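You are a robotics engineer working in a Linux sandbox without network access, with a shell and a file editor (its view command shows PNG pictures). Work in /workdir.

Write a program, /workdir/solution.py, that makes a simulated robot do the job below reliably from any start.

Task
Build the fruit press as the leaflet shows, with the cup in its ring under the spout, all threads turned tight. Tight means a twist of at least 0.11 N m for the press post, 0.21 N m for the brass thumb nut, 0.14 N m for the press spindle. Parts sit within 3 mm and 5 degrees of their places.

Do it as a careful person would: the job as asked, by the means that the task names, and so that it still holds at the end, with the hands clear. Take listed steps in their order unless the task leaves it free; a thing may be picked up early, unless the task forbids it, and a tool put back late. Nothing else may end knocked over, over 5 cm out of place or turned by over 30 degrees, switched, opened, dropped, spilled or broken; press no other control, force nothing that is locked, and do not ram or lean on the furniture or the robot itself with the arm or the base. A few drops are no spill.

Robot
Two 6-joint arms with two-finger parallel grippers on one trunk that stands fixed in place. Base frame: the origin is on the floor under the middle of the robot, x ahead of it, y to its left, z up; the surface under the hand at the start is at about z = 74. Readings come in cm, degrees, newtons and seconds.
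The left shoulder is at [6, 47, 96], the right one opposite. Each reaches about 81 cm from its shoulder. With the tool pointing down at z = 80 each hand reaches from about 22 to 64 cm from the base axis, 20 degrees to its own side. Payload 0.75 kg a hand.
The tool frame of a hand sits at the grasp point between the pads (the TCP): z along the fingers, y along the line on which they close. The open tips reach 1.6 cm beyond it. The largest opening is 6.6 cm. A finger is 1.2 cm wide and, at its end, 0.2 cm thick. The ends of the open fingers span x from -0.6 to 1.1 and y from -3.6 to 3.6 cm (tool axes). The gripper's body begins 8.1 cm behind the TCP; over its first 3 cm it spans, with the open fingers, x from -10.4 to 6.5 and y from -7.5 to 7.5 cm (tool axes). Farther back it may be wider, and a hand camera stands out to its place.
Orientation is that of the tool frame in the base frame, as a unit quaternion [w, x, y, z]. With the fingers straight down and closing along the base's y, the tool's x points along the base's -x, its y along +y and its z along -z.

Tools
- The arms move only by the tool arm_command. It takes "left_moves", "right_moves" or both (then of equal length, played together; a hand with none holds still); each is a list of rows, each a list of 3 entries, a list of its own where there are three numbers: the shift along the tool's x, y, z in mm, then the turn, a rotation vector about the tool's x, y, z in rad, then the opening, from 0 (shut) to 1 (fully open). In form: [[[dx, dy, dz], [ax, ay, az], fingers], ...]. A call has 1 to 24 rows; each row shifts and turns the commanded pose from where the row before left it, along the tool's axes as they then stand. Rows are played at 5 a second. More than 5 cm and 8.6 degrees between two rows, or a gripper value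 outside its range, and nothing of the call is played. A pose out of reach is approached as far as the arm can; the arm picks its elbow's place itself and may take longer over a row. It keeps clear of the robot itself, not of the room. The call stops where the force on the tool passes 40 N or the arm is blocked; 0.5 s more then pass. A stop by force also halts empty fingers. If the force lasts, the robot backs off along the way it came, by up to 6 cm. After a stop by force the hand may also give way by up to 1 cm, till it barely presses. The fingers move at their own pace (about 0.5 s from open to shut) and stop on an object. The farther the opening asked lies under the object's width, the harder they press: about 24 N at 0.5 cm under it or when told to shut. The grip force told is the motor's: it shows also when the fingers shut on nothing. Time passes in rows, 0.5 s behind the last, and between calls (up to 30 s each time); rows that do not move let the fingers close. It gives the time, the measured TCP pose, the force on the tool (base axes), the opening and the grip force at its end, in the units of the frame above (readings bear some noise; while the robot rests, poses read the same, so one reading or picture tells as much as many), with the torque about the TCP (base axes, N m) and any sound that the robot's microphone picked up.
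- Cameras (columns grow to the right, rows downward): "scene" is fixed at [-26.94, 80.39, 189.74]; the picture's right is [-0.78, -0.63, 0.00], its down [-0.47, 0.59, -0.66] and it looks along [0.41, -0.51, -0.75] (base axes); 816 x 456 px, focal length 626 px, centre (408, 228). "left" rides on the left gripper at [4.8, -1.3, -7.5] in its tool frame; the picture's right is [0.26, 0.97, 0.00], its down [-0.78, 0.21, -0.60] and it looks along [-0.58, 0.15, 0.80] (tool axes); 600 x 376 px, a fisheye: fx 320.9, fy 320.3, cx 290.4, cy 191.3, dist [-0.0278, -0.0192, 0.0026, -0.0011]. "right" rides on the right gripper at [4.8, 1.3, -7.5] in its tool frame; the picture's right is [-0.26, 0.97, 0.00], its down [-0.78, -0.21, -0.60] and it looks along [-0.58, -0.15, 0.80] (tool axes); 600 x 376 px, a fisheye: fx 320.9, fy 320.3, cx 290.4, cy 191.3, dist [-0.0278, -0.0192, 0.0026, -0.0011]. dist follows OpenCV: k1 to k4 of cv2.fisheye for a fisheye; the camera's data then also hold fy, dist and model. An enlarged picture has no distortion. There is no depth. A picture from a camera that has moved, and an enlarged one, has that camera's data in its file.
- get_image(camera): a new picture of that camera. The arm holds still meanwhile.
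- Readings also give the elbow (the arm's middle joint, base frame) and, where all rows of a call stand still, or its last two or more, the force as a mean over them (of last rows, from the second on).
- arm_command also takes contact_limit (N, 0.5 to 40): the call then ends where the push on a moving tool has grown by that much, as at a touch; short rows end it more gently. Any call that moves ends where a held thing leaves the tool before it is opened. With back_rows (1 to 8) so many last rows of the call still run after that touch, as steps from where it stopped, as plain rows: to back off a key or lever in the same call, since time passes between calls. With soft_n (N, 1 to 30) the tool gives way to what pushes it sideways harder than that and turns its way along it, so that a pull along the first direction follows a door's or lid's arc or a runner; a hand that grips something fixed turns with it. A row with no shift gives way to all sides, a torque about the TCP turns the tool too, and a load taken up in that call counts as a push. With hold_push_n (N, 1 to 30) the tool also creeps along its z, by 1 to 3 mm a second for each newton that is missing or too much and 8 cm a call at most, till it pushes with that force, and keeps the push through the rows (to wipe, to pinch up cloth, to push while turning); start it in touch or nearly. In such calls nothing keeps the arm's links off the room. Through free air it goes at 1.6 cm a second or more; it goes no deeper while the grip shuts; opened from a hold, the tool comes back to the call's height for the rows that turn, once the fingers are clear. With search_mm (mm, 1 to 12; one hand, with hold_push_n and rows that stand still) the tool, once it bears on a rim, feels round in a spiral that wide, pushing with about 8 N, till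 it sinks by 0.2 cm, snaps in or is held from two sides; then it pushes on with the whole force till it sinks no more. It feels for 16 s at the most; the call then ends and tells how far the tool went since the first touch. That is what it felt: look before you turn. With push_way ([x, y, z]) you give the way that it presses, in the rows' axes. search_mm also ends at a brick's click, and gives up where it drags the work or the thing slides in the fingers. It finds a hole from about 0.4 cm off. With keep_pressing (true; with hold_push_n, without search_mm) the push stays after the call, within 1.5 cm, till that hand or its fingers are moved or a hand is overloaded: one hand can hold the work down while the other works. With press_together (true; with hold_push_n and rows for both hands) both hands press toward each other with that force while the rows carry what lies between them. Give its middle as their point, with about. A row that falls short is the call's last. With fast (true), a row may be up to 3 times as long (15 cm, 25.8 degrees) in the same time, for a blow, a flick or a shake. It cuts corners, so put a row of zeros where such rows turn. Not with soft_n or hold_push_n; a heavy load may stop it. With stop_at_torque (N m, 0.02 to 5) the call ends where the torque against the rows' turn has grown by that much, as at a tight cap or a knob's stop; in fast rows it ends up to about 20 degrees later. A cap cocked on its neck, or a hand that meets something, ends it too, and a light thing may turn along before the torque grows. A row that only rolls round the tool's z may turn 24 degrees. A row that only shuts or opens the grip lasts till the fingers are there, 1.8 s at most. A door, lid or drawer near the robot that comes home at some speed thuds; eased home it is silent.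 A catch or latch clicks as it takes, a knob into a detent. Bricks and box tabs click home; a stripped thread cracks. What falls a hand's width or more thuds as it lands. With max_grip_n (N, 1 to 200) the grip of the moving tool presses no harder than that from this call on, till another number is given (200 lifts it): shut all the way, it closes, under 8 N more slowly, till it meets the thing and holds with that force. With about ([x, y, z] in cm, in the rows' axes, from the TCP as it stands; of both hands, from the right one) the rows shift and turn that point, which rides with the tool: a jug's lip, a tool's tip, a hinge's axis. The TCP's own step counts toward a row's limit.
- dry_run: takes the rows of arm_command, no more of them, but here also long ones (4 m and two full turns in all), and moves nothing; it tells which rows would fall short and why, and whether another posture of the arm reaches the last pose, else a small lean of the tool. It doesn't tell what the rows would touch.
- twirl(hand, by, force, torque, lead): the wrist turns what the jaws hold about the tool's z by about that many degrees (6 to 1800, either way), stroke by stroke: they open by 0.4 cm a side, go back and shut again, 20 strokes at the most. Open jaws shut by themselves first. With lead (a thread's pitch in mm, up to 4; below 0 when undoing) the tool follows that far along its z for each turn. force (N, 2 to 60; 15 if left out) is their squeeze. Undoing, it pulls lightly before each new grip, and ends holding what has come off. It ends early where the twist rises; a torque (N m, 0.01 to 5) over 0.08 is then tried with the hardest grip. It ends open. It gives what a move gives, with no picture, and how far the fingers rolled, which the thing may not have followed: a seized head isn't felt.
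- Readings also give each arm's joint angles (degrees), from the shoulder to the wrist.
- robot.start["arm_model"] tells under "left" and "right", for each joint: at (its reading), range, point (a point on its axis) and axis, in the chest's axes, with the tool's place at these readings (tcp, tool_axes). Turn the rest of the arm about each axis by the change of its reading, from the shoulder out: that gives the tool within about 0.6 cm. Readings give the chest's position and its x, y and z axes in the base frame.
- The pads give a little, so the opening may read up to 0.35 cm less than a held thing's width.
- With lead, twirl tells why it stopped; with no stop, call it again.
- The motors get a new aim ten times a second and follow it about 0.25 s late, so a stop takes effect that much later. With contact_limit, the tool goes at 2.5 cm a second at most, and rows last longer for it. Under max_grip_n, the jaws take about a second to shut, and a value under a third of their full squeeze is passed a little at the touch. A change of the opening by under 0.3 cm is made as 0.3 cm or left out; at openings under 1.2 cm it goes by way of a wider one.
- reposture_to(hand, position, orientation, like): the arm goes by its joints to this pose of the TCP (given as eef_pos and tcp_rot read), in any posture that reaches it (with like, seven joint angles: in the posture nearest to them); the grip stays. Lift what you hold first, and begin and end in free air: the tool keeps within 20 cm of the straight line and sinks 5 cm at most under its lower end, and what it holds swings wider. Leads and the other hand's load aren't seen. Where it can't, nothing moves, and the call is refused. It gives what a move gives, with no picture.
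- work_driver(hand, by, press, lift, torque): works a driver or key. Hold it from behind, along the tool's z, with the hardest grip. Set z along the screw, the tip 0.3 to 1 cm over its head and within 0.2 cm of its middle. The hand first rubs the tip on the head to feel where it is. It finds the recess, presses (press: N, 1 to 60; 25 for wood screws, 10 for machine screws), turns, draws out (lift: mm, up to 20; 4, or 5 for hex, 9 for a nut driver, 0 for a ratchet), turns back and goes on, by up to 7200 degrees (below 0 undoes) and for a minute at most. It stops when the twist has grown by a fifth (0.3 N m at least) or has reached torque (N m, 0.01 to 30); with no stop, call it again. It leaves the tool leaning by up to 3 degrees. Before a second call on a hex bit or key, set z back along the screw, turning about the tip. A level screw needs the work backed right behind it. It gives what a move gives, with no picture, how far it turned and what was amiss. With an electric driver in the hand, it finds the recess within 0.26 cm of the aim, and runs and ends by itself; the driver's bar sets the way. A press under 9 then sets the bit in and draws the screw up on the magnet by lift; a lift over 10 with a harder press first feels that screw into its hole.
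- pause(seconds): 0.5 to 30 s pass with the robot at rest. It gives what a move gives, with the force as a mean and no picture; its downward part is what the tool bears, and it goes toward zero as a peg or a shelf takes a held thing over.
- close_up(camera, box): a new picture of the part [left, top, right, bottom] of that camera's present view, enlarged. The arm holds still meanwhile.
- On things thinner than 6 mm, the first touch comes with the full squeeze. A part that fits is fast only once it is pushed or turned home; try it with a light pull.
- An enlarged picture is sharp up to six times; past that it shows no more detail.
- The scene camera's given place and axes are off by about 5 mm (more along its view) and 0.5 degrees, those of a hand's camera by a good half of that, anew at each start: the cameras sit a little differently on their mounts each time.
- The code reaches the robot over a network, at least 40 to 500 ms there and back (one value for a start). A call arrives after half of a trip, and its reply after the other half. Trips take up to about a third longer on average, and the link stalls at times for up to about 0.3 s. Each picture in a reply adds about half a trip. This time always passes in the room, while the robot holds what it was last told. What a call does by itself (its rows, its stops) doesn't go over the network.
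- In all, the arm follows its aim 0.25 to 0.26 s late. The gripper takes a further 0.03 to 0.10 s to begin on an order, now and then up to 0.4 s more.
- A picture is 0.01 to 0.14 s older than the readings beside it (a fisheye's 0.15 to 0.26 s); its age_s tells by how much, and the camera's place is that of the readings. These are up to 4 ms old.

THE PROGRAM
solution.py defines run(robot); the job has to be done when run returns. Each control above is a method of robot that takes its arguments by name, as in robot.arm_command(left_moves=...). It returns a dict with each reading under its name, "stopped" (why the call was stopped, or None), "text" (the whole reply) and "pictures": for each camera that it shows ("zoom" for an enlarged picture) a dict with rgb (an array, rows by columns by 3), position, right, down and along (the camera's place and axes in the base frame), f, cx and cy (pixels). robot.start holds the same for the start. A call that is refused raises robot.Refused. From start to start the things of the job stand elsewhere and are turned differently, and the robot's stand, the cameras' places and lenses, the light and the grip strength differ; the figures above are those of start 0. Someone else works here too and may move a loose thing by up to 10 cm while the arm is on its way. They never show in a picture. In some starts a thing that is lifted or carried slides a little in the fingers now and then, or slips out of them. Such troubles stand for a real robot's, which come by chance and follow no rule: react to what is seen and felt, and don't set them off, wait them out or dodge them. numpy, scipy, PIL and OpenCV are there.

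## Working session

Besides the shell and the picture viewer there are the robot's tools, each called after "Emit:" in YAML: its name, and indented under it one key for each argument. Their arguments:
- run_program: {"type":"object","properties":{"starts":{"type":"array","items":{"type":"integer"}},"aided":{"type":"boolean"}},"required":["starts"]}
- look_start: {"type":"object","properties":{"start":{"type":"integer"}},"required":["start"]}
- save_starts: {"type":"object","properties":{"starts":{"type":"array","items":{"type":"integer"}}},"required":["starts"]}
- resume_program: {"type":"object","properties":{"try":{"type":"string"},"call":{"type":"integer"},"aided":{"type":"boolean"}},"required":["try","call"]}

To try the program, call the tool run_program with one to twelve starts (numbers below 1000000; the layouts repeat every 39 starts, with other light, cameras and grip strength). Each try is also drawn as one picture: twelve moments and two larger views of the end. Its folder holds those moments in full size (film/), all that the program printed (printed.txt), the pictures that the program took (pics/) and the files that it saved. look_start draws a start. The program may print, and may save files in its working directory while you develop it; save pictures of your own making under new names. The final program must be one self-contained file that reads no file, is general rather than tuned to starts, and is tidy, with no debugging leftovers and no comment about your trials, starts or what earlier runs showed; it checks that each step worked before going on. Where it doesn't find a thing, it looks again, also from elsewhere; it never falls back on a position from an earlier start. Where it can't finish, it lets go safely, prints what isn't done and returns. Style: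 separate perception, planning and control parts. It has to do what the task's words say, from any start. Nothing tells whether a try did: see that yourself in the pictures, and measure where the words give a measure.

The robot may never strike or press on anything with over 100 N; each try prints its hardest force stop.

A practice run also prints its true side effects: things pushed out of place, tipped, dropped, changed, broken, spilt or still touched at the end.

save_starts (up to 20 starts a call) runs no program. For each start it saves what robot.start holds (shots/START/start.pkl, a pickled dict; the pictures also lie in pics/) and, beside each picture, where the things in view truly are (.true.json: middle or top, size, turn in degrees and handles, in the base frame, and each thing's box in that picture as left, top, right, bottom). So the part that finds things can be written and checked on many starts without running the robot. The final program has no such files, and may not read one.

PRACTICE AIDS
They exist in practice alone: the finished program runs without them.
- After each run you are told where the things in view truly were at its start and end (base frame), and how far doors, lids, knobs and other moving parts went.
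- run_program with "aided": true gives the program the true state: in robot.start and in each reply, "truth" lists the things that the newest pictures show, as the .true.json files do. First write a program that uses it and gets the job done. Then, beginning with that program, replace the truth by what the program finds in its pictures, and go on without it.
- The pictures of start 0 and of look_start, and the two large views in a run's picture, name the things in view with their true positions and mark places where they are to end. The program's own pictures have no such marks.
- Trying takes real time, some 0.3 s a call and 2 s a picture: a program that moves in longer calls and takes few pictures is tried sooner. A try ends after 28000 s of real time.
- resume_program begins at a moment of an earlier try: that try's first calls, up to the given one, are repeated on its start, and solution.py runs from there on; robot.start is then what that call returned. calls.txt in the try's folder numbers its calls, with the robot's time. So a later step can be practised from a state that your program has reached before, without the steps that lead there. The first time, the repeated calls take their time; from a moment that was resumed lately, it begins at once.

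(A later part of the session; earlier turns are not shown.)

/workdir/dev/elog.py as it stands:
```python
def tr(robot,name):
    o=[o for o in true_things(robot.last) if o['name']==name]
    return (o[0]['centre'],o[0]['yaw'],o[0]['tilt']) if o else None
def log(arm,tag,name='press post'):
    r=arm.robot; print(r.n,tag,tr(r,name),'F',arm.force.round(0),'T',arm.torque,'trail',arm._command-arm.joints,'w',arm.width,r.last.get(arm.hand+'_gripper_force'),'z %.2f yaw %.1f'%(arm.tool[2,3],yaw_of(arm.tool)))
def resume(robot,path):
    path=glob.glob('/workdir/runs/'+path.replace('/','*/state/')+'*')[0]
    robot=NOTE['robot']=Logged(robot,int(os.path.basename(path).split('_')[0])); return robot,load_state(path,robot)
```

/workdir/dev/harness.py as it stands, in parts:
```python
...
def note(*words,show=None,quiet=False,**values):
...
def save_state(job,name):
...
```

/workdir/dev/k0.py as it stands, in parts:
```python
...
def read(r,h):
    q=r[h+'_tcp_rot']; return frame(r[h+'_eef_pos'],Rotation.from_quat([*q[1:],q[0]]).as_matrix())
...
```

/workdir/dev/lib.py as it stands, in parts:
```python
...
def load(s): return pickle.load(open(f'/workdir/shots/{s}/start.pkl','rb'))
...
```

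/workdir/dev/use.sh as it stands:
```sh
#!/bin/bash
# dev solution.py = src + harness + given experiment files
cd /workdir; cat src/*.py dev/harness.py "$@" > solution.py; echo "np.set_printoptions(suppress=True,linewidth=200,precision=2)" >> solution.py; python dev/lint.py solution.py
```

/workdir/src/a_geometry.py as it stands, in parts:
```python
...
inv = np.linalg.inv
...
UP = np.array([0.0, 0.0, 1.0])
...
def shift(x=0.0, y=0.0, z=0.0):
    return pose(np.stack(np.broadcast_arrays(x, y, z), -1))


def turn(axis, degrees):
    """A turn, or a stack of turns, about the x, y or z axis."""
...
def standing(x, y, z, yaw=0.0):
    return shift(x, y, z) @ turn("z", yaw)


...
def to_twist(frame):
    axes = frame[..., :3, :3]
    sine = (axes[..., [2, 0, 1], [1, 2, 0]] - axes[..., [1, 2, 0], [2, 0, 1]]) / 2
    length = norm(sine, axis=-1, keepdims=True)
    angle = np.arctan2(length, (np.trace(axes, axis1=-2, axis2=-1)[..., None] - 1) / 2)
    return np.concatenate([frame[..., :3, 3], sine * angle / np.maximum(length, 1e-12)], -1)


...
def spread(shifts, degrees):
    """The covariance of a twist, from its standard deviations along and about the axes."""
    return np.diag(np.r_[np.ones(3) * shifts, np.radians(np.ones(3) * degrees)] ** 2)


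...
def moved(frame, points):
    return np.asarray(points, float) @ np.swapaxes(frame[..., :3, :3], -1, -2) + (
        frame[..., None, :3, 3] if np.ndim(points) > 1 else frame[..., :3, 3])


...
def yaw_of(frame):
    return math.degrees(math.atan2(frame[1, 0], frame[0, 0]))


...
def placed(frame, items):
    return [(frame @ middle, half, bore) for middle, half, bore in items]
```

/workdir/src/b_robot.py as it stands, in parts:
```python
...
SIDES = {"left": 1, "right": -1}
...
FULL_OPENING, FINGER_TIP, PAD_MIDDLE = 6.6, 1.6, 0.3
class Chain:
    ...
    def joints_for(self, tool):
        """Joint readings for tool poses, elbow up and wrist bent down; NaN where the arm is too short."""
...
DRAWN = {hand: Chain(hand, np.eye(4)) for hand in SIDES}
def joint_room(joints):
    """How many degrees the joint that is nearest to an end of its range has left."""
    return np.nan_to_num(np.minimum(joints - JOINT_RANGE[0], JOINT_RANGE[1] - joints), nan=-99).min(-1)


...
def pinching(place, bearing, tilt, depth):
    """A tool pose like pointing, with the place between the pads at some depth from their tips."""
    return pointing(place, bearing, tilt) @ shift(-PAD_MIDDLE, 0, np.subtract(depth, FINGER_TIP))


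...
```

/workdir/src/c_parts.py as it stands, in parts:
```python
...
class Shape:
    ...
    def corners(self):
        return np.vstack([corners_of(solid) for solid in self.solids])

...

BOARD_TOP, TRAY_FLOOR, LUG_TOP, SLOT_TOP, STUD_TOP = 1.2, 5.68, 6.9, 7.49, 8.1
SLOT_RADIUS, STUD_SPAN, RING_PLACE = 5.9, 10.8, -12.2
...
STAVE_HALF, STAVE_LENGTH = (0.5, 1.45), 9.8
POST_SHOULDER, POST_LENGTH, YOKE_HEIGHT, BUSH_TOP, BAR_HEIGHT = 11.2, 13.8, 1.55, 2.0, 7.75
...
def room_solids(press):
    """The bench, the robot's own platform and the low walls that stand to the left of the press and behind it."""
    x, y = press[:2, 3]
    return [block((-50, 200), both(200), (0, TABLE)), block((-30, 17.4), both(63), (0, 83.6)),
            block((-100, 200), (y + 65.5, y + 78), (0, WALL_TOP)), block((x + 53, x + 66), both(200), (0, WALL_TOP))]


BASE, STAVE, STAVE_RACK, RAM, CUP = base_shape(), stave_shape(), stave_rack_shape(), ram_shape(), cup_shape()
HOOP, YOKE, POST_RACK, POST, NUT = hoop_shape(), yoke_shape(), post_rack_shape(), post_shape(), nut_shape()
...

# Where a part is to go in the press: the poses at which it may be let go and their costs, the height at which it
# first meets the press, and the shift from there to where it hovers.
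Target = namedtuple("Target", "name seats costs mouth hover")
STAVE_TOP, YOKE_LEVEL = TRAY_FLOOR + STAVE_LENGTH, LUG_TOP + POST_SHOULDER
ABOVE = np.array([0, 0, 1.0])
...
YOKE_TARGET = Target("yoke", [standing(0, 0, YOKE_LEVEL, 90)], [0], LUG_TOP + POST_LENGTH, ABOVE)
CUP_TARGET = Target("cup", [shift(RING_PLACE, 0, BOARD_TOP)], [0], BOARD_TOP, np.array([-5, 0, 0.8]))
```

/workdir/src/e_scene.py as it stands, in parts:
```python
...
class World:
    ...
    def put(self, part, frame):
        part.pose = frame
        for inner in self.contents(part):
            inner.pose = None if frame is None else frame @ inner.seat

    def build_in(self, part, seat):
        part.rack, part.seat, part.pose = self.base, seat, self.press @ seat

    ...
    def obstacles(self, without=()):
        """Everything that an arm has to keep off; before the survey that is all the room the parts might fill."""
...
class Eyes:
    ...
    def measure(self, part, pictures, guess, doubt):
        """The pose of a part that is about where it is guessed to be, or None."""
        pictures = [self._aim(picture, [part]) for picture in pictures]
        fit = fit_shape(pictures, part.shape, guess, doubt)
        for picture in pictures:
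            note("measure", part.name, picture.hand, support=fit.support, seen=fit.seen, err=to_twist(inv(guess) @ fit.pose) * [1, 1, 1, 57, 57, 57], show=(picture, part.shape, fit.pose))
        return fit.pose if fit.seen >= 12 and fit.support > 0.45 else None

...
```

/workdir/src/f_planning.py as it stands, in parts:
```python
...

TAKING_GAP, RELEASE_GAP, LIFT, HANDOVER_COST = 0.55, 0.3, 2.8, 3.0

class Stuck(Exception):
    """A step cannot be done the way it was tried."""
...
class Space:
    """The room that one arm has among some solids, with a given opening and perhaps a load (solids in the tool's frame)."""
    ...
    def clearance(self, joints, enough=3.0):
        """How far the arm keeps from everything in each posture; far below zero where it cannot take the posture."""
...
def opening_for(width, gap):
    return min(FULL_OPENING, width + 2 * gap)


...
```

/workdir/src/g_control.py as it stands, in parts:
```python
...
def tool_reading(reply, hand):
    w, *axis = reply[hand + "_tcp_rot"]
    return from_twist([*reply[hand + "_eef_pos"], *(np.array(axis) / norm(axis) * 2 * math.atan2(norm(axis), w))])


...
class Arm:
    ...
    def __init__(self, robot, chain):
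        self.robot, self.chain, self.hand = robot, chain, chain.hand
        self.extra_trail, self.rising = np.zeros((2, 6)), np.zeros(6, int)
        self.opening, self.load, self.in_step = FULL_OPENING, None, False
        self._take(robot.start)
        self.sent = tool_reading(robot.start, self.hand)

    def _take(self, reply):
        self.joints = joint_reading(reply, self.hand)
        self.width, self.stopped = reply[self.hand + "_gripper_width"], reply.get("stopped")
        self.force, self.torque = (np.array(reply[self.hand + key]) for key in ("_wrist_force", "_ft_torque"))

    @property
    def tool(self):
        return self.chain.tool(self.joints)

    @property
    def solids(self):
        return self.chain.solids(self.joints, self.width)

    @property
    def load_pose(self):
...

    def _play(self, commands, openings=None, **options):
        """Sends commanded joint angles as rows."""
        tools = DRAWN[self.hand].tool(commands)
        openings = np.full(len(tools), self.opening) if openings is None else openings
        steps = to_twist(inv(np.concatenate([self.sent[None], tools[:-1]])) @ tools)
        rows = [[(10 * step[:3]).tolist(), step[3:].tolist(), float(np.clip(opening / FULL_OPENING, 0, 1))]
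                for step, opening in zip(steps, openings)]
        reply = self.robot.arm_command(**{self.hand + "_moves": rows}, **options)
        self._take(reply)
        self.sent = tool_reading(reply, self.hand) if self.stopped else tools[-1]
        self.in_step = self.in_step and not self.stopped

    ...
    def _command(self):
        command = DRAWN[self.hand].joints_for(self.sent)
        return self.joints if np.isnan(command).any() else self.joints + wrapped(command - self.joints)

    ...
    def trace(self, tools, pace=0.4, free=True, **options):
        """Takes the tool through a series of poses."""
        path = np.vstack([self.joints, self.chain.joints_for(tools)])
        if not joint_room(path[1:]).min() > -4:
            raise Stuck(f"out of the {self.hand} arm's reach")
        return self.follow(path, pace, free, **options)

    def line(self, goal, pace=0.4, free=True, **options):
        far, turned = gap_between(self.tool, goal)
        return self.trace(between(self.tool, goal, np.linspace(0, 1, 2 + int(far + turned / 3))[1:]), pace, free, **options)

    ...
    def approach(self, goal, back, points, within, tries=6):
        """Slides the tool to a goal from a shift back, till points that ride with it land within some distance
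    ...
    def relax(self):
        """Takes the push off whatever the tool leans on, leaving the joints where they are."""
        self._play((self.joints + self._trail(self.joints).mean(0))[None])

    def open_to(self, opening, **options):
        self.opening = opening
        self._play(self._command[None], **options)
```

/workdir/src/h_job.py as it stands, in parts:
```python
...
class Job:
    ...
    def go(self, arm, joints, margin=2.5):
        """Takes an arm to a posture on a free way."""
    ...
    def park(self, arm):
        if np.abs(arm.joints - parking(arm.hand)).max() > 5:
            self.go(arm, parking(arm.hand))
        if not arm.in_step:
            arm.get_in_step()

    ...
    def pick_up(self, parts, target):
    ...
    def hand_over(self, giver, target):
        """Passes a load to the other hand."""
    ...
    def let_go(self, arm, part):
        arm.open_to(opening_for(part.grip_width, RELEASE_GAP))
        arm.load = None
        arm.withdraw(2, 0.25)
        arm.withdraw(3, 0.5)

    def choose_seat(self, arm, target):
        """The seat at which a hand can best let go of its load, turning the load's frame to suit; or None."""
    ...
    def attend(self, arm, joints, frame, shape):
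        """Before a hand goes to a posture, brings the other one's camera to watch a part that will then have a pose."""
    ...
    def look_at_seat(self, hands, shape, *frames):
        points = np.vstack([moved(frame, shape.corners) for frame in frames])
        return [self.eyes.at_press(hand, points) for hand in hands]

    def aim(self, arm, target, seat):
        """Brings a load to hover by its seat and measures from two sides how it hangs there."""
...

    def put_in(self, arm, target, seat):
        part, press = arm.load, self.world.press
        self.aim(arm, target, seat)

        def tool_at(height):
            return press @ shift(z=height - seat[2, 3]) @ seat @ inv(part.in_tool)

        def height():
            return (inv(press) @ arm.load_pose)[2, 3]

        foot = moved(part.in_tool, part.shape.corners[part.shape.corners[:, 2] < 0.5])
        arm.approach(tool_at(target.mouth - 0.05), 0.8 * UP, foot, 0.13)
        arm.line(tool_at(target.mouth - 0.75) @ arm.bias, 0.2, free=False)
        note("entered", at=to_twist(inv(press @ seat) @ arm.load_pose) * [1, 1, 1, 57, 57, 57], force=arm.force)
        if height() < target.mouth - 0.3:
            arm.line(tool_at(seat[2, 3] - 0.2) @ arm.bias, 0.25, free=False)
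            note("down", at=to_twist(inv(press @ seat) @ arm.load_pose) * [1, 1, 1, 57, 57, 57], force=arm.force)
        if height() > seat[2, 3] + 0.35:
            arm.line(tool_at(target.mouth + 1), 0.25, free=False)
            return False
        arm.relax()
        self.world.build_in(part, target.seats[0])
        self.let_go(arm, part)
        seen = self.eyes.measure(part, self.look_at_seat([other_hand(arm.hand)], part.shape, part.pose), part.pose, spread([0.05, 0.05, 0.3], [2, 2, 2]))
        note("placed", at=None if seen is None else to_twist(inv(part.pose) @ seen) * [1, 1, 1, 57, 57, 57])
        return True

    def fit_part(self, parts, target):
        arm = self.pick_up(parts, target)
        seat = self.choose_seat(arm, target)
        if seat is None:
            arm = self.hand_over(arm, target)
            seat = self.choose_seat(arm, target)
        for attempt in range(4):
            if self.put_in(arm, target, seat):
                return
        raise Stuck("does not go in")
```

View /workdir/runs/026_start23/film.png

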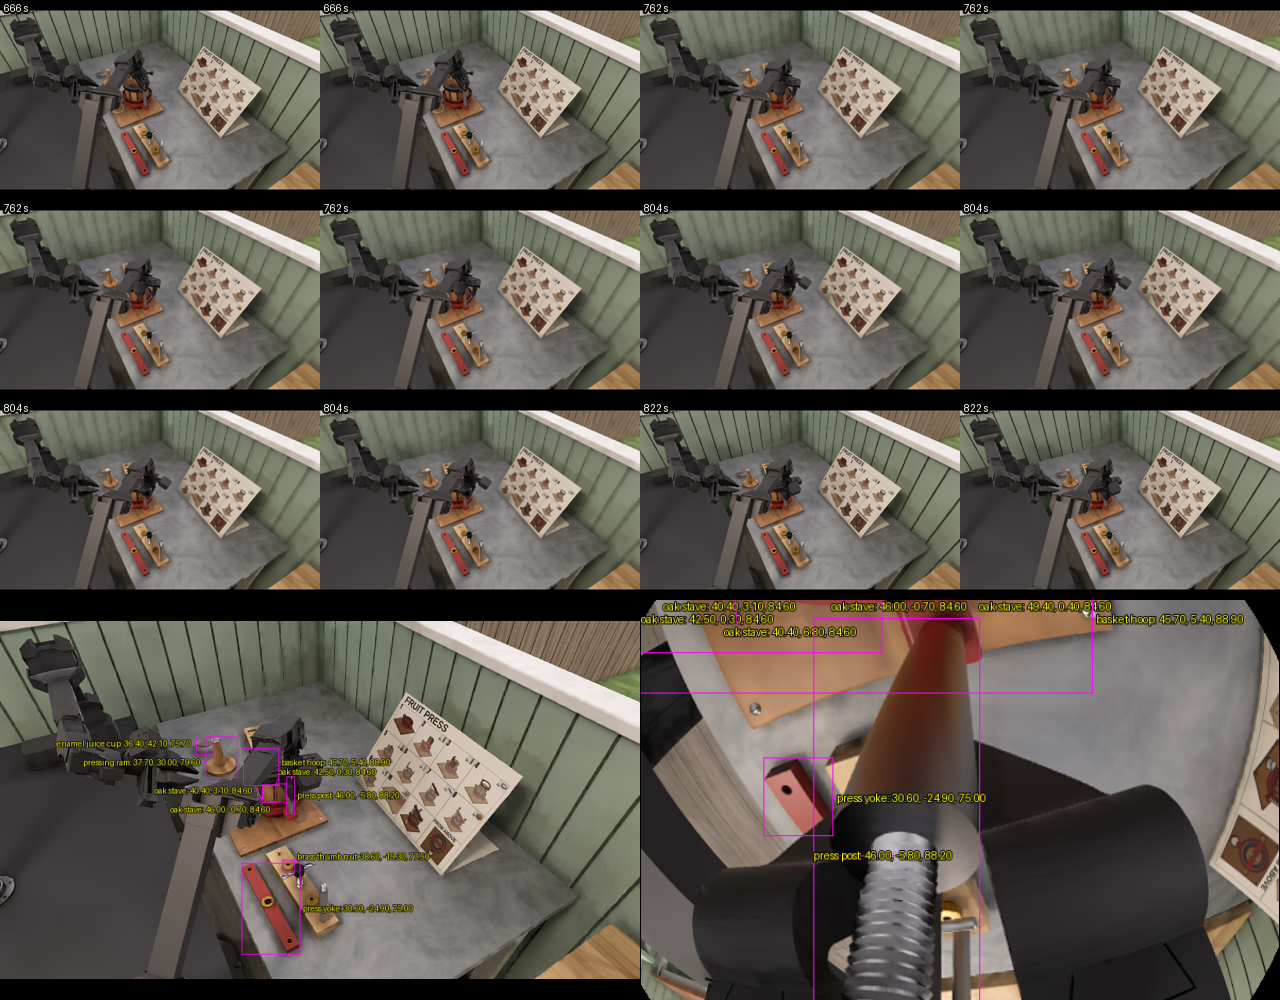

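```bash
cd /workdir
python - <<'E'
p='src/g_control.py'; s=open(p).read()
old=s[s.index('    def _play(self'):s.index('    @property\n    def _command')]
new='''    def _play(self, commands, **options):
        """Sends commanded joint angles as rows, after one that waits for the fingers if their opening is new."""
        tools = np.concatenate([[self.sent] * (1 + (self.opening != self.sent_opening)), DRAWN[self.hand].tool(commands)])
        share = float(np.clip(self.opening / FULL_OPENING, 0, 1))
        rows = [[(10 * step[:3]).tolist(), step[3:].tolist(), share] for step in to_twist(inv(tools[:-1]) @ tools[1:]).round(7)]
        reply = self.robot.arm_command(**{self.hand + "_moves": rows}, **options)
        self._take(reply)
        self.sent, self.sent_opening = tool_reading(reply, self.hand) if self.stopped else tools[-1], self.opening
        self.in_step = self.in_step and not self.stopped

'''
s=s.replace(old,new)
s=s.replace('''        self.opening, self.load, self.in_step = FULL_OPENING, None, False
''','''        self.opening = self.sent_opening = FULL_OPENING
        self.load, self.in_step = None, False
''')
s=s.replace('''        self.opening = opening
        self._play(self._command[None], **options)''','''        self.opening, self.sent_opening = opening, None
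        self._play(np.zeros((0, 6)), **options)''')
open(p,'w').write(s)
p='src/f_planning.py'; s=open(p).read()
s+='''

class Sweep(namedtuple("Sweep", "merit hand hold tilt bearings")):
    """How a hand turns a round part: its tilt, and the bearings that it passes in one stroke, clockwise."""

    def tools(self, frames, bearings):
        return frames @ pinching((0, 0, self.hold.height), bearings, self.tilt, self.hold.depth)


def longest_run(able, joints):
    """The indices of the longest stretch of a round of postures that an arm can pass in one go."""
    runs = [[]]
    for k in np.tile(np.arange(len(able)), 2):
        if not able[k] or np.abs(joints[k] - joints[k - 1]).max() > 15:
            runs.append([])
        runs[-1] += [k] * int(able[k])
    return max(runs, key=len)


def plan_sweep(chain, solids, frames, hold):
    """The best way for an arm to turn a part that sinks from the first pose to the last."""
    space, bearings, sweeps = Space(chain, solids, opening_for(hold.width, SWEEP_GAP)), np.arange(180, -180, -5.0), []
    for tilt in range(-70, 71, 5):
        sweep = Sweep(0, chain.hand, hold, tilt, bearings)
        postures = [chain.joints_for(sweep.tools(frame, bearings)) for frame in frames]
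        able = np.all([(joint_room(joints) > 4) & (joints[:, 2] > 34) & (joints[:, 4] > 18) for joints in postures], 0)
        for joints in postures:
            able[able] = space.clearance(joints[able], 0.3) >= 0.3
        run = longest_run(able, postures[0])
        if len(run) > 4:
            span = 5 * (len(run) - 1)
            sweeps.append(sweep._replace(merit=min(span, 200) - abs(tilt), bearings=bearings[run[0]] - np.arange(0, span + 1, 5)))
    return max(sweeps, default=None)
'''
s=s.replace("TAKING_GAP, RELEASE_GAP, LIFT, HANDOVER_COST = 0.55, 0.3, 2.8, 3.0","TAKING_GAP, SWEEP_GAP, RELEASE_GAP, LIFT, HANDOVER_COST = 0.55, 0.5, 0.3, 2.8, 3.0")
open(p,'w').write(s)
p='src/c_parts.py'; s=open(p).read()
s=s.replace('''CUP_TARGET = Target(''','''Hold = namedtuple("Hold", "width height depth")
POST_HOLD, NUT_HOLD = Hold(1.8, 10.3, 0.8), Hold(3.0, 1.05, 0.5)
CUP_TARGET = Target(''')
open(p,'w').write(s)
E
cat > dev/t31.py <<'E'
exec(open('/workdir/dev/lib.py').read())
B=pickle.load(open('dev/bases.pkl','rb'))
import time
for press in [(41,-3),(41,10),(46,5),(46,17),(52,-5),(52,16),(56,-5),(56,7),(57,14)]:
    P=standing(*press,74); solids=room_solids(P)+placed(P,BASE.solids)+placed(P@shift(z=STAVE_TOP-1.3),HOOP.solids)+placed(P@shift(z=TRAY_FLOOR),RAM.solids)
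    out=[]; t=time.time()
    for what in ('post','nut'):
      for side in (1,-1):
        S=solids+placed(P@shift(0,-side*10.8,6.9),POST.solids)
        if what=='nut': S+=placed(P@standing(0,0,YOKE_LEVEL,90),YOKE.solids)
        z=(7.5,6.9) if what=='post' else (20.2,19.65)
        for h in SIDES:
            sw=plan_sweep(DRAWN[h],S,[P@shift(0,side*10.8,a) for a in z],POST_HOLD if what=='post' else NUT_HOLD)
            out.append(f'{what}{side:+d}{h[0]}:'+(f'{sw.tilt:3d}/{np.ptp(sw.bearings):3.0f}' if sw else '  -    '))
    print(press,*out,'%.2f'%((time.time()-t)/8))
E
export OMP_NUM_THREADS=1; python dev/t31.py
```

```text
(41, -3) post+1l:  0/325 post+1r: 40/105 post-1l: 50/ 70 post-1r:  0/325 nut+1l:  0/325 nut+1r: 40/ 95 nut-1l: 50/ 45 nut-1r:  0/325 0.08
(41, 10) post+1l:  0/325 post+1r:  -     post-1l: 30/150 post-1r: 25/165 nut+1l:  0/325 nut+1r:  -     nut-1l: 40/145 nut-1r: 30/155 0.08
(46, 5) post+1l:  0/325 post+1r: 55/ 35 post-1l: 45/ 95 post-1r: 20/170 nut+1l:  0/325 nut+1r: 55/ 20 nut-1l: 40/ 85 nut-1r: 30/160 0.07
(46, 17) post+1l:  0/325 post+1r:  -     post-1l:  5/170 post-1r: 45/ 95 nut+1l:  0/325 nut+1r:  -     nut-1l: 25/160 nut-1r: 40/ 75 0.07
(52, -5) post+1l: 40/135 post+1r: 50/ 75 post-1l:  -     post-1r:  0/325 nut+1l: 40/125 nut+1r: 50/ 35 nut-1l:  -     nut-1r:  5/190 0.06
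(52, 16) post+1l:  0/325 post+1r:  -     post-1l: 35/125 post-1r: 45/ 65 nut+1l:  0/325 nut+1r:  -     nut-1l: 40/125 nut-1r: 40/ 35 0.06
(56, -5) post+1l: 45/110 post+1r: 50/ 45 post-1l:  -     post-1r: 30/155 nut+1l: 40/100 nut+1r: 55/ 25 nut-1l:  -     nut-1r: 35/145 0.04
(56, 7) post+1l: 20/160 post+1r:  -     post-1l: 50/ 60 post-1r: 45/100 nut+1l: 25/150 nut+1r:  -     nut-1l: 55/ 30 nut-1r: 40/ 85 0.05
(57, 14) post+1l:  0/325 post+1r:  -     post-1l: 45/ 90 post-1r: 50/ 60 nut+1l:  5/190 nut+1r:  -     nut-1l: 40/ 70 nut-1r:-55/ 30 0.05
```

```bash
cd /workdir; cat >> dev/elog.py <<'E'
_resume=resume
def resume(robot,path):
    robot,job=_resume(robot,path)
    for a in job.arms.values(): a.__dict__.setdefault('sent_opening',a.opening)
    return robot,job
E
cat > dev/e22.py <<'E'
def run(robot):
    robot,job=resume(robot,'024/368'); W=job.world; arm=job.arms['right']; part,press=arm.load,W.press
    W.build_in(part,shift(0,-10.8,7.35)); arm.relax(); job.let_go(arm,part)
    axis=press@shift(0,-10.8,0)
    sw=plan_sweep(arm.chain,W.obstacles([part]),[axis@shift(z=z) for z in (7.4,6.9)],POST_HOLD); print(sw)
    arm.opening=2.8; first=sw.tools(part.pose,sw.bearings[0])
    job.go(arm,arm.chain.joints_for(first@shift(z=-2)))
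    arm.line(first,0.4); z=7.35; b=sw.bearings
    for k in range(10):
        log(arm,'back'); print('    off',(inv(axis@shift(z=z))@arm.tool@inv(sw.tools(np.eye(4),b[0])))[:3,3], to_twist(inv(sw.tools(axis@shift(z=z),b[0]))@arm.tool)[:3])
        arm.opening=0
        zs=(z-0.125*(b[0]-b)/360).clip(6.9)
        arm.trace(sw.tools(axis@shift(z=zs),b)[1:],1.3,free=False); z=zs[-1]; log(arm,'turned'); print('    twist',arm.torque@arm.tool[:3,2])
        if k==6: save_state(job,'nearly')
        arm.opening=2.8
        arm.trace(sw.tools(axis@shift(z=z),b[::-1]),1.3)
    save_state(job,'tight')
    arm.opening=0
    for k in range(1,12):
        arm.trace(sw.tools(axis@shift(z=z),b[2*k-1:2*k+1]),0.5,free=False); log(arm,f'turn {10*k}'); print('    twist',arm.torque@arm.tool[:3,2])
E
dev/use.sh dev/elog.py dev/e22.py
```

```text
(no output)
```

Emit:
resume_program:
  try: "024_start23"
  call: 368
  aided: true

```text
start 23: the program ran to its end; ended at 835 s after 56 calls; force stops 0; side effects: fp post is still touched; picture: runs/027_start23/film.png
truly, at the start (base frame, cm): oak stave middle [53.6, 41.9, 79.7], turned -99.0 degrees; oak stave middle [53.0, 37.8, 79.7], turned -99.0 degrees; oak stave middle [52.3, 33.6, 79.7], turned -99.0 degrees; oak stave middle [51.6, 29.5, 79.7], turned -99.0 degrees; oak stave middle [50.9, 25.3, 79.7], turned -99.0 degrees; oak stave middle [59.2, 41.0, 79.7], turned -99.0 degrees; oak stave middle [58.5, 36.9, 79.7], turned -99.0 degrees; oak stave middle [57.8, 32.7, 79.7], turned -99.0 degrees; oak stave middle [57.1, 28.6, 79.7], turned -99.0 degrees; oak stave middle [56.5, 24.4, 79.7], turned -99.0 degrees; basket hoop middle [56.4, -28.4, 74.8], turned -36.0 degrees; pressing ram middle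 [37.7, 30.0, 79.6], turned -80.0 degrees; press yoke middle [30.6, -24.9, 75.0], turned -89.0 degrees; enamel juice cup middle [36.4, 42.1, 75.7], turned -166.0 degrees; press post middle [38.3, -14.4, 83.7], turned -88.0 degrees; brass thumb nut middle [38.5, -19.3, 77.5], turned -88.0 degrees
truly, at the end (base frame, cm): oak stave middle [46.0, -0.9, 84.6], turned -90.0 degrees; oak stave middle [40.4, 3.1, 84.6], turned -162.0 degrees; oak stave middle [46.0, 10.9, 84.6], turned 90.0 degrees; oak stave middle [49.5, 0.2, 84.6], turned 126.0 degrees; oak stave middle [51.6, 3.2, 84.6], turned 162.0 degrees; oak stave middle [49.5, 9.8, 84.6], turned -126.0 degrees; oak stave middle [42.5, 9.7, 84.6], turned 126.0 degrees; oak stave middle [42.5, 0.3, 84.6], turned -125.0 degrees; oak stave middle [40.4, 6.8, 84.6], turned 162.0 degrees; oak stave middle [51.6, 6.8, 84.6], turned -162.0 degrees; basket hoop middle [46.0, 5.2, 88.9], turned 0.0 degrees; pressing ram middle [37.7, 30.0, 79.6], turned -80.0 degrees; press yoke middle [30.6, -24.9, 75.0], turned -89.0 degrees; enamel juice cup middle [36.4, 42.1, 75.7], turned -166.0 degrees; press post middle [46.0, -5.8, 87.9], turned 170.0 degrees; brass thumb nut middle [38.6, -19.3, 77.5], turned -88.0 degrees
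7  0.89 -0.22 -0.77  1.23] w 1.72 32.9 z 92.13 yaw 140.5
    twist -0.08214588049579641
409 back ([46.0, -5.8, 87.9], 170.0, 0) F [-4. -3.  0.] T [ 0.05 -0.03  0.01] trail [ 0.2  -1.74  1.72 -0.09 -1.14 -0.26] w 2.81 0.0 z 92.11 yaw -50.2
    off [0.09 0.09 0.06] [-0.   -0.13 -0.06]
411 turned ([46.0, -5.8, 87.9], 170.0, 0) F [-6. -8. -0.] T [ 0.14 -0.03  0.09] trail [ 0.4  -1.09  0.55 -0.33 -0.59  1.15] w 1.72 33.1 z 92.15 yaw 140.6
    twist -0.054475598363748365
414 turn 10 ([46.0, -5.8, 87.9], 170.0, 0) F [4. 3. 1.] T [-0.05  0.09  0.13] trail [ 0.42 -3.1   1.93 -0.25 -1.85  1.21] w 1.72 33.3 z 92.21 yaw -59.1
    twist -0.09908567279384213
415 turn 20 ([46.0, -5.8, 87.9], 170.0, 0) F [ 1.  0. -1.] T [0.02 0.06 0.23] trail [ 0.31 -2.75  1.32 -0.17 -1.43  1.49] w 1.72 33.1 z 92.21 yaw -68.8
    twist -0.209880994921967
416 turn 30 ([46.0, -5.8, 87.9], 170.0, 0) F [4. 5. 1.] T [-0.01  0.2   0.15] trail [ 0.2  -2.63  1.05 -0.25 -0.92  1.13] w 1.72 32.8 z 92.18 yaw -79.1
    twist -0.09342970515069422
417 turn 40 ([46.0, -5.8, 87.9], 170.0, 0) F [ 6.  6. -0.] T [-0.07  0.12  0.16] trail [ 0.14 -2.54  0.97 -0.11 -0.86  1.33] w 1.72 33.0 z 92.19 yaw -88.8
    twist -0.12374064130790932
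418 turn 50 ([46.0, -5.8, 87.9], 170.0, 0) F [5. 5. 1.] T [-0.07  0.11  0.19] trail [ 0.25 -2.64  1.16 -0.42 -0.99  1.5 ] w 1.72 32.7 z 92.19 yaw -98.9
    twist -0.15817510441105376
419 turn 60 ([46.0, -5.8, 87.9], 170.0, 0) F [4. 4. 0.] T [-0.03  0.05  0.11] trail [ 0.35 -2.32  0.58 -0.58 -0.54  1.34] w 1.72 33.4 z 92.18 yaw -109.2
    twist -0.09630667182067455
420 turn 70 ([46.0, -5.8, 87.9], 170.0, 0) F [ 4.  5. -1.] T [-0.09  0.04  0.2 ] trail [ 0.28 -2.61  1.15 -0.5  -0.87  2.17] w 1.72 32.8 z 92.19 yaw -118.3
    twist -0.19541654737738906
421 turn 80 ([46.0, -5.8, 87.9], 170.0, 0) F [5. 6. 0.] T [-0.07  0.08  0.11] trail [ 0.31 -2.48  0.96 -0.41 -0.95  1.07] w 1.72 32.9 z 92.18 yaw -129.4
    twist -0.1018549924695495
422 turn 90 ([46.0, -5.8, 87.9], 170.0, 0) F [-1.  0.  1.] T [0.12 0.01 0.24] trail [ 0.34 -1.11  0.74 -0.53 -0.59  2.16] w 1.72 33.2 z 92.18 yaw -138.4
    twist -0.20596894150785325
423 turn 100 ([46.0, -5.8, 87.9], 170.0, 0) F [-0. -0. -3.] T [ 0.1  -0.15  0.08] trail [ 0.38 -0.89  0.34 -0.65 -0.35  1.47] w 1.72 32.7 z 92.18 yaw -149.2
    twist -0.07553333029171913
424 turn 110 ([46.0, -5.8, 87.9], 170.0, 0) F [-3. -3. -1.] T [ 0.   -0.06  0.2 ] trail [ 0.38 -0.65 -0.09 -0.8  -0.04  2.23] w 1.72 32.9 z 92.18 yaw -158.4
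    twist -0.19906947452922447
```

```bash
cd /workdir; head -45 runs/027_start23/printed.txt | cut -c1-220
```

```text
Sweep(merit=155, hand='right', hold=Hold(width=1.8, height=10.3, depth=0.8), tilt=15, bearings=array([130., 125., 120., 115., 110., 105., 100.,  95.,  90.,  85.,  80.,  75.,  70.,  65.,  60.,  55.,  50.,  45.,  40.,  35.
       -30., -35., -40.]))
373 back ([46.0, -5.8, 88.3], 80.0, 0) F [7. 6. 1.] T [-0.09  0.08 -0.02] trail [ 0.25 -2.78  0.71  0.04 -0.34 -0.42] w 2.82 0.0 z 92.70 yaw -50.2
    off [0.15 0.24 0.2 ] [-0.11 -0.18 -0.17]
375 turned ([46.0, -5.8, 88.2], -94.0, 0) F [ -9. -11.   0.] T [ 0.17 -0.07  0.06] trail [ 0.38 -1.29  0.5  -0.3  -1.04  0.51] w 1.72 32.9 z 92.60 yaw 139.8
    twist -0.013339503326861523
377 back ([46.0, -5.8, 88.2], -94.0, 0) F [-6. -5. -0.] T [ 0.07 -0.06 -0.04] trail [-0.06 -1.27  0.72  0.15 -0.74 -0.3 ] w 2.81 0.0 z 92.74 yaw -50.0
    off [0.25 0.06 0.29] [ 0.03 -0.18 -0.31]
379 turned ([46.0, -5.8, 88.1], 98.0, 0) F [-7. -9. -2.] T [ 0.11 -0.01  0.04] trail [ 0.17 -0.99  0.17 -0.31 -0.88  0.6 ] w 1.72 33.0 z 92.64 yaw 140.2
    twist -0.015506532309428226
381 back ([46.0, -5.8, 88.1], 98.0, 0) F [-5. -6. -2.] T [ 0.01 -0.12 -0.04] trail [-0.05 -0.97  0.27  0.05 -0.36 -0.47] w 2.81 0.0 z 92.74 yaw -50.2
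    off [0.21 0.17 0.35] [-0.06 -0.18 -0.35]
383 turned ([46.0, -5.8, 88.1], -73.0, 0) F [-9. -9.  0.] T [ 0.18 -0.03  0.03] trail [ 0.23 -0.94  0.41 -0.21 -0.78  0.6 ] w 1.72 33.0 z 92.67 yaw 140.1
    twist 0.011770632824637934
385 back ([46.0, -5.8, 88.1], -73.0, 0) F [-6. -5. -1.] T [ 0.06 -0.03  0.05] trail [-0.02 -0.47 -0.61  0.1   0.17 -0.39] w 2.81 0.1 z 92.61 yaw -50.2
    off [0.17 0.06 0.28] [-0.01 -0.07 -0.29]
387 turned ([46.0, -5.8, 88.0], 119.0, 0) F [-7. -8.  0.] T [-0.02  0.12  0.04] trail [ 0.22 -0.97  0.45 -0.28 -0.87  0.95] w 1.72 33.3 z 92.51 yaw 140.4
    twist -0.06262720953419645
389 back ([46.0, -5.8, 88.0], 119.0, 0) F [0. 0. 0.] T [-0.04  0.01  0.04] trail [-0.03 -1.32  0.98  0.06 -0.84 -0.11] w 2.82 0.0 z 92.45 yaw -49.7
    off [0.13 0.11 0.18] [-0.04 -0.13 -0.18]
391 turned ([46.0, -5.8, 88.0], -51.0, 0) F [-7. -9.  0.] T [ 0.17 -0.01  0.05] trail [ 0.28 -1.31  0.96 -0.32 -1.17  0.69] w 1.72 32.7 z 92.37 yaw 140.1
    twist -0.013656509242435003
393 back ([46.0, -5.8, 88.0], -51.0, 0) F [-6. -5. -1.] T [ 0.07 -0.02  0.02] trail [ 0.07 -0.86  0.07 -0.02 -0.09 -0.05] w 2.81 0.1 z 92.38 yaw -49.9
    off [0.21 0.13 0.17] [ 0.02 -0.14 -0.18]
395 turned ([46.0, -5.8, 87.9], 170.0, 0) F [ -6. -10.  -1.] T [ 0.09 -0.08  0.13] trail [ 0.54 -1.58  1.55 -0.14 -1.47  1.13] w 1.72 32.7 z 92.32 yaw 140.2
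    twist -0.09429544883592979
397 back ([46.0, -5.8, 87.9], 170.0, 0) F [-6. -4. -1.] T [ 0.01 -0.09 -0.05] trail [ 0.12 -0.71 -0.21  0.04 -0.07 -0.1 ] w 2.81 0.0 z 92.26 yaw -50.1
    off [ 0.11 -0.02  0.11] [ 0.06 -0.03 -0.13]
399 turned ([46.0, -5.8, 87.9], 170.0, 0) F [-6. -8.  0.] T [0.09 0.   0.1 ] trail [ 0.57 -1.06  0.55 -0.23 -0.7   1.12] w 1.72 33.0 z 92.22 yaw 140.3
    twist -0.07900019306876697
401 back ([46.0, -5.8, 87.9], 170.0, 0) F [-5. -5. -1.] T [ 0.05 -0.06 -0.05] trail [ 0.17 -1.4   1.06  0.05 -0.83 -0.3 ] w 2.82 0.1 z 92.15 yaw -50.2
    off [ 0.15 -0.01  0.06] [ 0.09 -0.12 -0.09]
403 turned ([46.0, -5.8, 87.9], 170.0, 0) F [-6. -8. -1.] T [ 0.06 -0.09  0.06] trail [ 0.51 -0.94  0.29 -0.21 -0.42  1.17] w 1.72 32.6 z 92.17 yaw 140.5
    twist -0.031118934791681856
405 back ([46.0, -5.8, 87.9], 170.0, 0) F [-6. -5. -0.] T [ 0.02 -0.07  0.02] trail [ 0.17 -1.38  1.05 -0.05 -0.7   0.07] w 2.82 0.0 z 92.14 yaw -49.8
    off [0.16 0.1  0.09] [ 0.03 -0.14 -0.1 ]
407 turned ([46.0, -5.8, 87.9], 170.0, 0) F [-6. -8. -0.] T [0.05 0.03 0.09] trail [ 0.55 -1.27  0.89 -0.22 -0.77  1.23] w 1.72 32.9 z 92.13 yaw 140.5
    twist -0.08214588049579641
409 back ([46.0, -5.8, 87.9], 170.0, 0) F [-4. -3.  0.] T [ 0.05 -0.03  0.01] trail [ 0.2  -1.74  1.72 -0.09 -1.14 -0.26] w 2.81 0.0 z 92.11 yaw -50.2
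    off [0.09 0.09 0.06] [-0.   -0.13 -0.06]
411 turned ([46.0, -5.8, 87.9], 170.0, 0) F [-6. -8. -0.] T [ 0.14 -0.03  0.09] trail [ 0.4  -1.09  0.55 -0.33 -0.59  1.15] w 1.72 33.1 z 92.15 yaw 140.6
    twist -0.054475598363748365
414 turn 10 ([46.0, -5.8, 87.9], 170.0, 0) F [4. 3. 1.] T [-0.05  0.09  0.13] trail [ 0.42 -3.1   1.93 -0.25 -1.85  1.21] w 1.72 33.3 z 92.21 yaw -59.1
    twist -0.09908567279384213
415 turn 20 ([46.0, -5.8, 87.9], 170.0, 0) F [ 1.  0. -1.] T [0.02 0.06 0.23] trail [ 0.31 -2.75  1.32 -0.17 -1.43  1.49] w 1.72 33.1 z 92.21 yaw -68.8
```

```bash
cd /workdir
python - <<'E'
p='src/c_parts.py'; s=open(p).read()
i=s.index('\n\n\n# Where a part is to go')
s=s[:i]+'''
# How a round part is held for turning, and a thread: turns from its first to its end, cm a turn, N m when tight.
Hold = namedtuple("Hold", "width height depth")
Thread = namedtuple("Thread", "hold turns pitch twist")
POST_THREAD, NUT_THREAD = Thread(Hold(1.8, 10.3, 0.8), 4, 0.125, 0.11), Thread(Hold(3.0, 1.05, 0.5), 4, 0.125, 0.21)
SPINDLE_THREAD = Thread(Hold(2.6, BAR_HEIGHT, 0.6), 4, 0.3, 0.14)

# Where a part is to go in the press: the poses at which it may be let go and their costs, the height at which it
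# first meets the press, the shift from there to where it hovers, and by how much it may miss the mouth.
Target = namedtuple("Target", "name seats costs mouth hover play thread", defaults=[UP, 0.1, None])
STAVE_TOP, YOKE_LEVEL = TRAY_FLOOR + STAVE_LENGTH, LUG_TOP + POST_SHOULDER
POST_TOP = LUG_TOP + POST_LENGTH


def stave_target(bearing):
    seat = turn("z", bearing) @ shift(SLOT_RADIUS, 0, TRAY_FLOOR)
    return Target(f"stave at {bearing} degrees", [seat, shift(z=1.15) @ seat], [0, 0.5], SLOT_TOP, play=0.12)


def post_target(hand):
    return Target(f"{hand} post", [shift(0, SIDES[hand] * STUD_SPAN, LUG_TOP + 0.5)], [0], STUD_TOP, thread=POST_THREAD)


def nut_target(hand):
    seat = shift(0, SIDES[hand] * STUD_SPAN, YOKE_LEVEL + YOKE_HEIGHT + 0.5)
    return Target(f"{hand} nut", [seat], [0], POST_TOP, thread=NUT_THREAD)


HOOP_TARGET = Target("hoop", [shift(z=STAVE_TOP - 1.35)], [0], STAVE_TOP, play=0.13)
RAM_TARGET = Target("ram", [shift(z=TRAY_FLOOR)], [0], SLOT_TOP, 9.8 * UP, 0.13)
YOKE_TARGET = Target("yoke", [standing(0, 0, YOKE_LEVEL, 90)], [0], POST_TOP)
SPINDLE_TARGET = Target("spindle", standing(0, 0, YOKE_LEVEL + BUSH_TOP - 0.6, np.arange(0, 180, 15)), [0] * 12,
                        YOKE_LEVEL + BUSH_TOP, thread=SPINDLE_THREAD)
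CUP_TARGET = Target("cup", [shift(RING_PLACE, 0, BOARD_TOP)], [0], BOARD_TOP, np.array([-3.5, 0, 1.0]))

'''
s=s.replace("BOARD_TOP, TRAY_FLOOR, LUG_TOP, SLOT_TOP, STUD_TOP = 1.2, 5.68, 6.9, 7.49, 8.1","BOARD_TOP, TRAY_FLOOR, LUG_TOP, SLOT_TOP, STUD_TOP = 1.2, 5.68, 6.98, 7.49, 8.1")
open(p,'w').write(s)

p='src/h_job.py'; s=open(p).read()
i=s.index('    def put_in(')
s=s[:i]+'''    def put_in(self, arm, target, seat):
        """Feeds a load into its seat. Tells whether it went in; if not, it is drawn out again."""
        part = arm.load
        self.aim(arm, target, seat)

        def tool_at(height):
            return self.world.press @ shift(z=height - seat[2, 3]) @ seat @ inv(part.in_tool)

        def height():
            return (inv(self.world.press) @ arm.load_pose)[2, 3]

        if height() > target.mouth + 2:
            arm.line(tool_at(target.mouth + 0.8), 0.3)
        foot = moved(part.in_tool, part.shape.corners[part.shape.corners[:, 2] < 0.5])
        arm.approach(tool_at(target.mouth + 0.05), 0.8 * UP, foot, target.play)
        for goal, least in ((target.mouth - 0.75, target.mouth - 0.3), (seat[2, 3] - 0.25, seat[2, 3] + 0.15), (seat[2, 3] - 0.7, seat[2, 3] + 0.3)):
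            arm.line(tool_at(goal) @ arm.bias, 0.22, free=False)
            note("pushed", goal=goal - seat[2, 3], at=to_twist(inv(self.world.press @ seat) @ arm.load_pose) * [1, 1, 1, 57, 57, 57], force=arm.force)
            if height() > target.mouth - 0.3 or (height() < seat[2, 3] + 0.15 and not target.thread):
                break
        if height() > min(seat[2, 3] + 0.3, target.mouth - 0.3):
            arm.line(tool_at(target.mouth + target.hover[2]), 0.25, free=False)
            return False
        arm.relax()
        self.world.build_in(part, seat if target.thread else target.seats[0])
        self.let_go(arm, part)
        return True

    def inspect(self, arm, part, doubt):
        """Measures a part that this hand has let go of in the press. Gives its twist from where it was thought to be."""
        self.attend(arm, arm.joints, part.pose, part.shape)
        pictures = self.look_at_seat(SIDES, part.shape, part.pose)
        self.world.put(self.world.base, self.world.press)
        seen = self.eyes.measure(part, pictures, part.pose, doubt)
        if seen is None:
            raise Stuck(f"the {part.name} is not seen in its place")
        off = to_twist(inv(part.pose) @ seen)
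        self.world.build_in(part, inv(self.world.press) @ seen)
        note("placed", part.name, off=off * [1, 1, 1, 57, 57, 57], at=part.seat[:3, 3], yaw=yaw_of(part.seat))
        return off

    def fit_part(self, parts, target):
        arm = self.pick_up(parts, target)
        seat, part = self.choose_seat(arm, target), arm.load
        if seat is None:
            arm = self.hand_over(arm, target)
            seat = self.choose_seat(arm, target)
        for attempt in range(4):
            if self.put_in(arm, target, seat):
                self.inspect(arm, part, spread([0.1, 0.1, 0.3], [2, 2, 2]))
                return part
        raise Stuck("does not go in")

    def screw_home(self, part, target):
        """Turns a post or a nut, which sits on its thread, down till it is tight."""
        thread, world = target.thread, self.world
        top = world.press @ target.seats[0]
        home = top @ shift(z=-thread.turns * thread.pitch)
        sweeps = [plan_sweep(arm.chain, world.obstacles([part]), [top, home], thread.hold) for arm in self.arms.values()]
        sweep = max(sweep for sweep in sweeps if sweep)
        arm, span = self.arms[sweep.hand], np.ptp(sweep.bearings)
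        note("sweep", sweep.hand, tilt=sweep.tilt, span=span)
        other = self.other(arm)
        if Space(arm.chain, other.solids).clearance(arm.chain.joints_for(sweep.tools(top, sweep.bearings))).min() < 3:
            self.park(other)
        arm.opening = opening_for(thread.hold.width, SWEEP_GAP)
        first = sweep.tools(top, sweep.bearings[0])
        self.go(arm, arm.chain.joints_for(first @ shift(z=-2)))
        arm.line(first, 0.4)
        for turned in np.arange(0, 360 * thread.turns + 30, span):
            frames = top @ shift(z=-thread.pitch * ((turned + sweep.bearings[0] - sweep.bearings) / 360).clip(0, thread.turns))
            arm.opening = 0
            arm.trace(sweep.tools(frames, sweep.bearings)[1:], 1.3, free=False)
            note("stroke", turned=turned, width=arm.width, twist=-arm.torque @ arm.tool[:3, 2], off=to_twist(inv(sweep.tools(frames[-1], sweep.bearings[-1])) @ arm.tool)[:3], true=tr(self.robot, 'press post' if part.shape is POST else 'brass thumb nut'))
            arm.opening = opening_for(thread.hold.width, SWEEP_GAP)
            arm.trace(sweep.tools(frames[-1], sweep.bearings[::-1]), 1.3)
        arm.opening = 0
        for bearing in sweep.bearings[1:11]:
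            arm.trace(sweep.tools(home, [bearing]), 0.5, free=False)
            note("proof", twist=-arm.torque @ arm.tool[:3, 2], trail=(arm._command - arm.joints)[5])
        part.grip_width = thread.hold.width
        world.build_in(part, inv(world.press) @ home)
        self.let_go(arm, part)
        self.inspect(arm, part, spread([0.03, 0.03, 0.3], [0.2, 0.2, 2]))

'''
open(p,'w').write(s)
E
cat > dev/e23.py <<'E'
def run(robot):
    robot,job=resume(robot,'020/306'); W=job.world
    for a in job.arms.values(): job.park(a)
    try:
        job.fit_part([W.ram],RAM_TARGET); save_state(job,'ram')
        for h in SIDES:
            t=post_target(h); p=job.fit_part([p for p in W.posts if p.rack is W.post_rack],t); save_state(job,'poston'); job.screw_home(p,t); save_state(job,'post')
        job.fit_part([W.yoke],YOKE_TARGET); save_state(job,'yoke')
        for h in SIDES:
            t=nut_target(h); p=job.fit_part([p for p in W.nuts if p.rack is W.post_rack],t); save_state(job,'nuton'); job.screw_home(p,t); save_state(job,'nut')
    except Stuck as e:
        print('STUCK',e); save_state(job,'stuck')
E
dev/use.sh dev/elog.py dev/e23.py
```

```text
(no output)
```

Emit:
resume_program:
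  try: "020_start23"
  call: 306
  aided: true

```text
start 23: the program ran to its end; ended at 551 s after 8 calls; force stops 0; side effects: none; picture: runs/028_start23/film.png
truly, at the start (base frame, cm): oak stave middle [53.6, 41.9, 79.7], turned -99.0 degrees; oak stave middle [53.0, 37.8, 79.7], turned -99.0 degrees; oak stave middle [52.3, 33.6, 79.7], turned -99.0 degrees; oak stave middle [51.6, 29.5, 79.7], turned -99.0 degrees; oak stave middle [50.9, 25.3, 79.7], turned -99.0 degrees; oak stave middle [59.2, 41.0, 79.7], turned -99.0 degrees; oak stave middle [58.5, 36.9, 79.7], turned -99.0 degrees; oak stave middle [57.8, 32.7, 79.7], turned -99.0 degrees; oak stave middle [57.1, 28.6, 79.7], turned -99.0 degrees; oak stave middle [56.5, 24.4, 79.7], turned -99.0 degrees; basket hoop middle [56.4, -28.4, 74.8], turned -36.0 degrees; pressing ram middle [37.7, 30.0, 79.6], turned -80.0 degrees; press yoke middle [30.6, -24.9, 75.0], turned -89.0 degrees; enamel juice cup middle [36.4, 42.1, 75.7], turned -166.0 degrees; press post middle [38.3, -14.4, 83.7], turned -88.0 degrees; brass thumb nut middle [38.5, -19.3, 77.5], turned -88.0 degrees
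truly, at the end (base frame, cm): oak stave middle [46.0, -0.9, 84.6], turned -90.0 degrees; oak stave middle [40.4, 3.1, 84.6], turned -162.0 degrees; oak stave middle [46.0, 10.9, 84.6], turned 90.0 degrees; oak stave middle [49.5, 0.2, 84.6], turned 126.0 degrees; oak stave middle [51.6, 3.2, 84.6], turned 162.0 degrees; oak stave middle [49.5, 9.8, 84.6], turned -126.0 degrees; oak stave middle [42.5, 9.7, 84.6], turned 126.0 degrees; oak stave middle [42.5, 0.3, 84.6], turned -125.0 degrees; oak stave middle [40.4, 6.8, 84.6], turned 162.0 degrees; oak stave middle [51.6, 6.8, 84.6], turned -162.0 degrees; basket hoop middle [46.0, 5.2, 88.9], turned 0.0 degrees; pressing ram middle [31.1, 33.1, 79.6], turned -86.0 degrees; press yoke middle [30.6, -24.9, 75.0], turned -89.0 degrees; enamel juice cup middle [36.4, 42.1, 75.7], turned -166.0 degrees; press post middle [38.3, -14.4, 83.7], turned -88.0 degrees; brass thumb nut middle [38.5, -19.3, 77.5], turned -88.0 degrees
STUCK the fingers missed the ram
```

```bash
cd /workdir; grep -vE "anchor|side view" runs/028_start23/notes.txt | cut -c1-170
```

```text
[309] pick ram left cost=0.08 width=2.90 at=[ 0.05  0.   10.11] tilt=15.00
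[311] locate ram support=0.71 seen=150 err=[-0.19 -0.6  -0.11  0.03 -0.04 -0.  ]
[313] approach 0 off=0.12 miss=[0.12 0.03 0.07] force=[ 0.5 -0.7  1.6]
[314] closed ram width=0.00 wanted=2.90 error=[-0.02  0.12 -0.07 -0.26  0.08  0.06] grip=26.20
```

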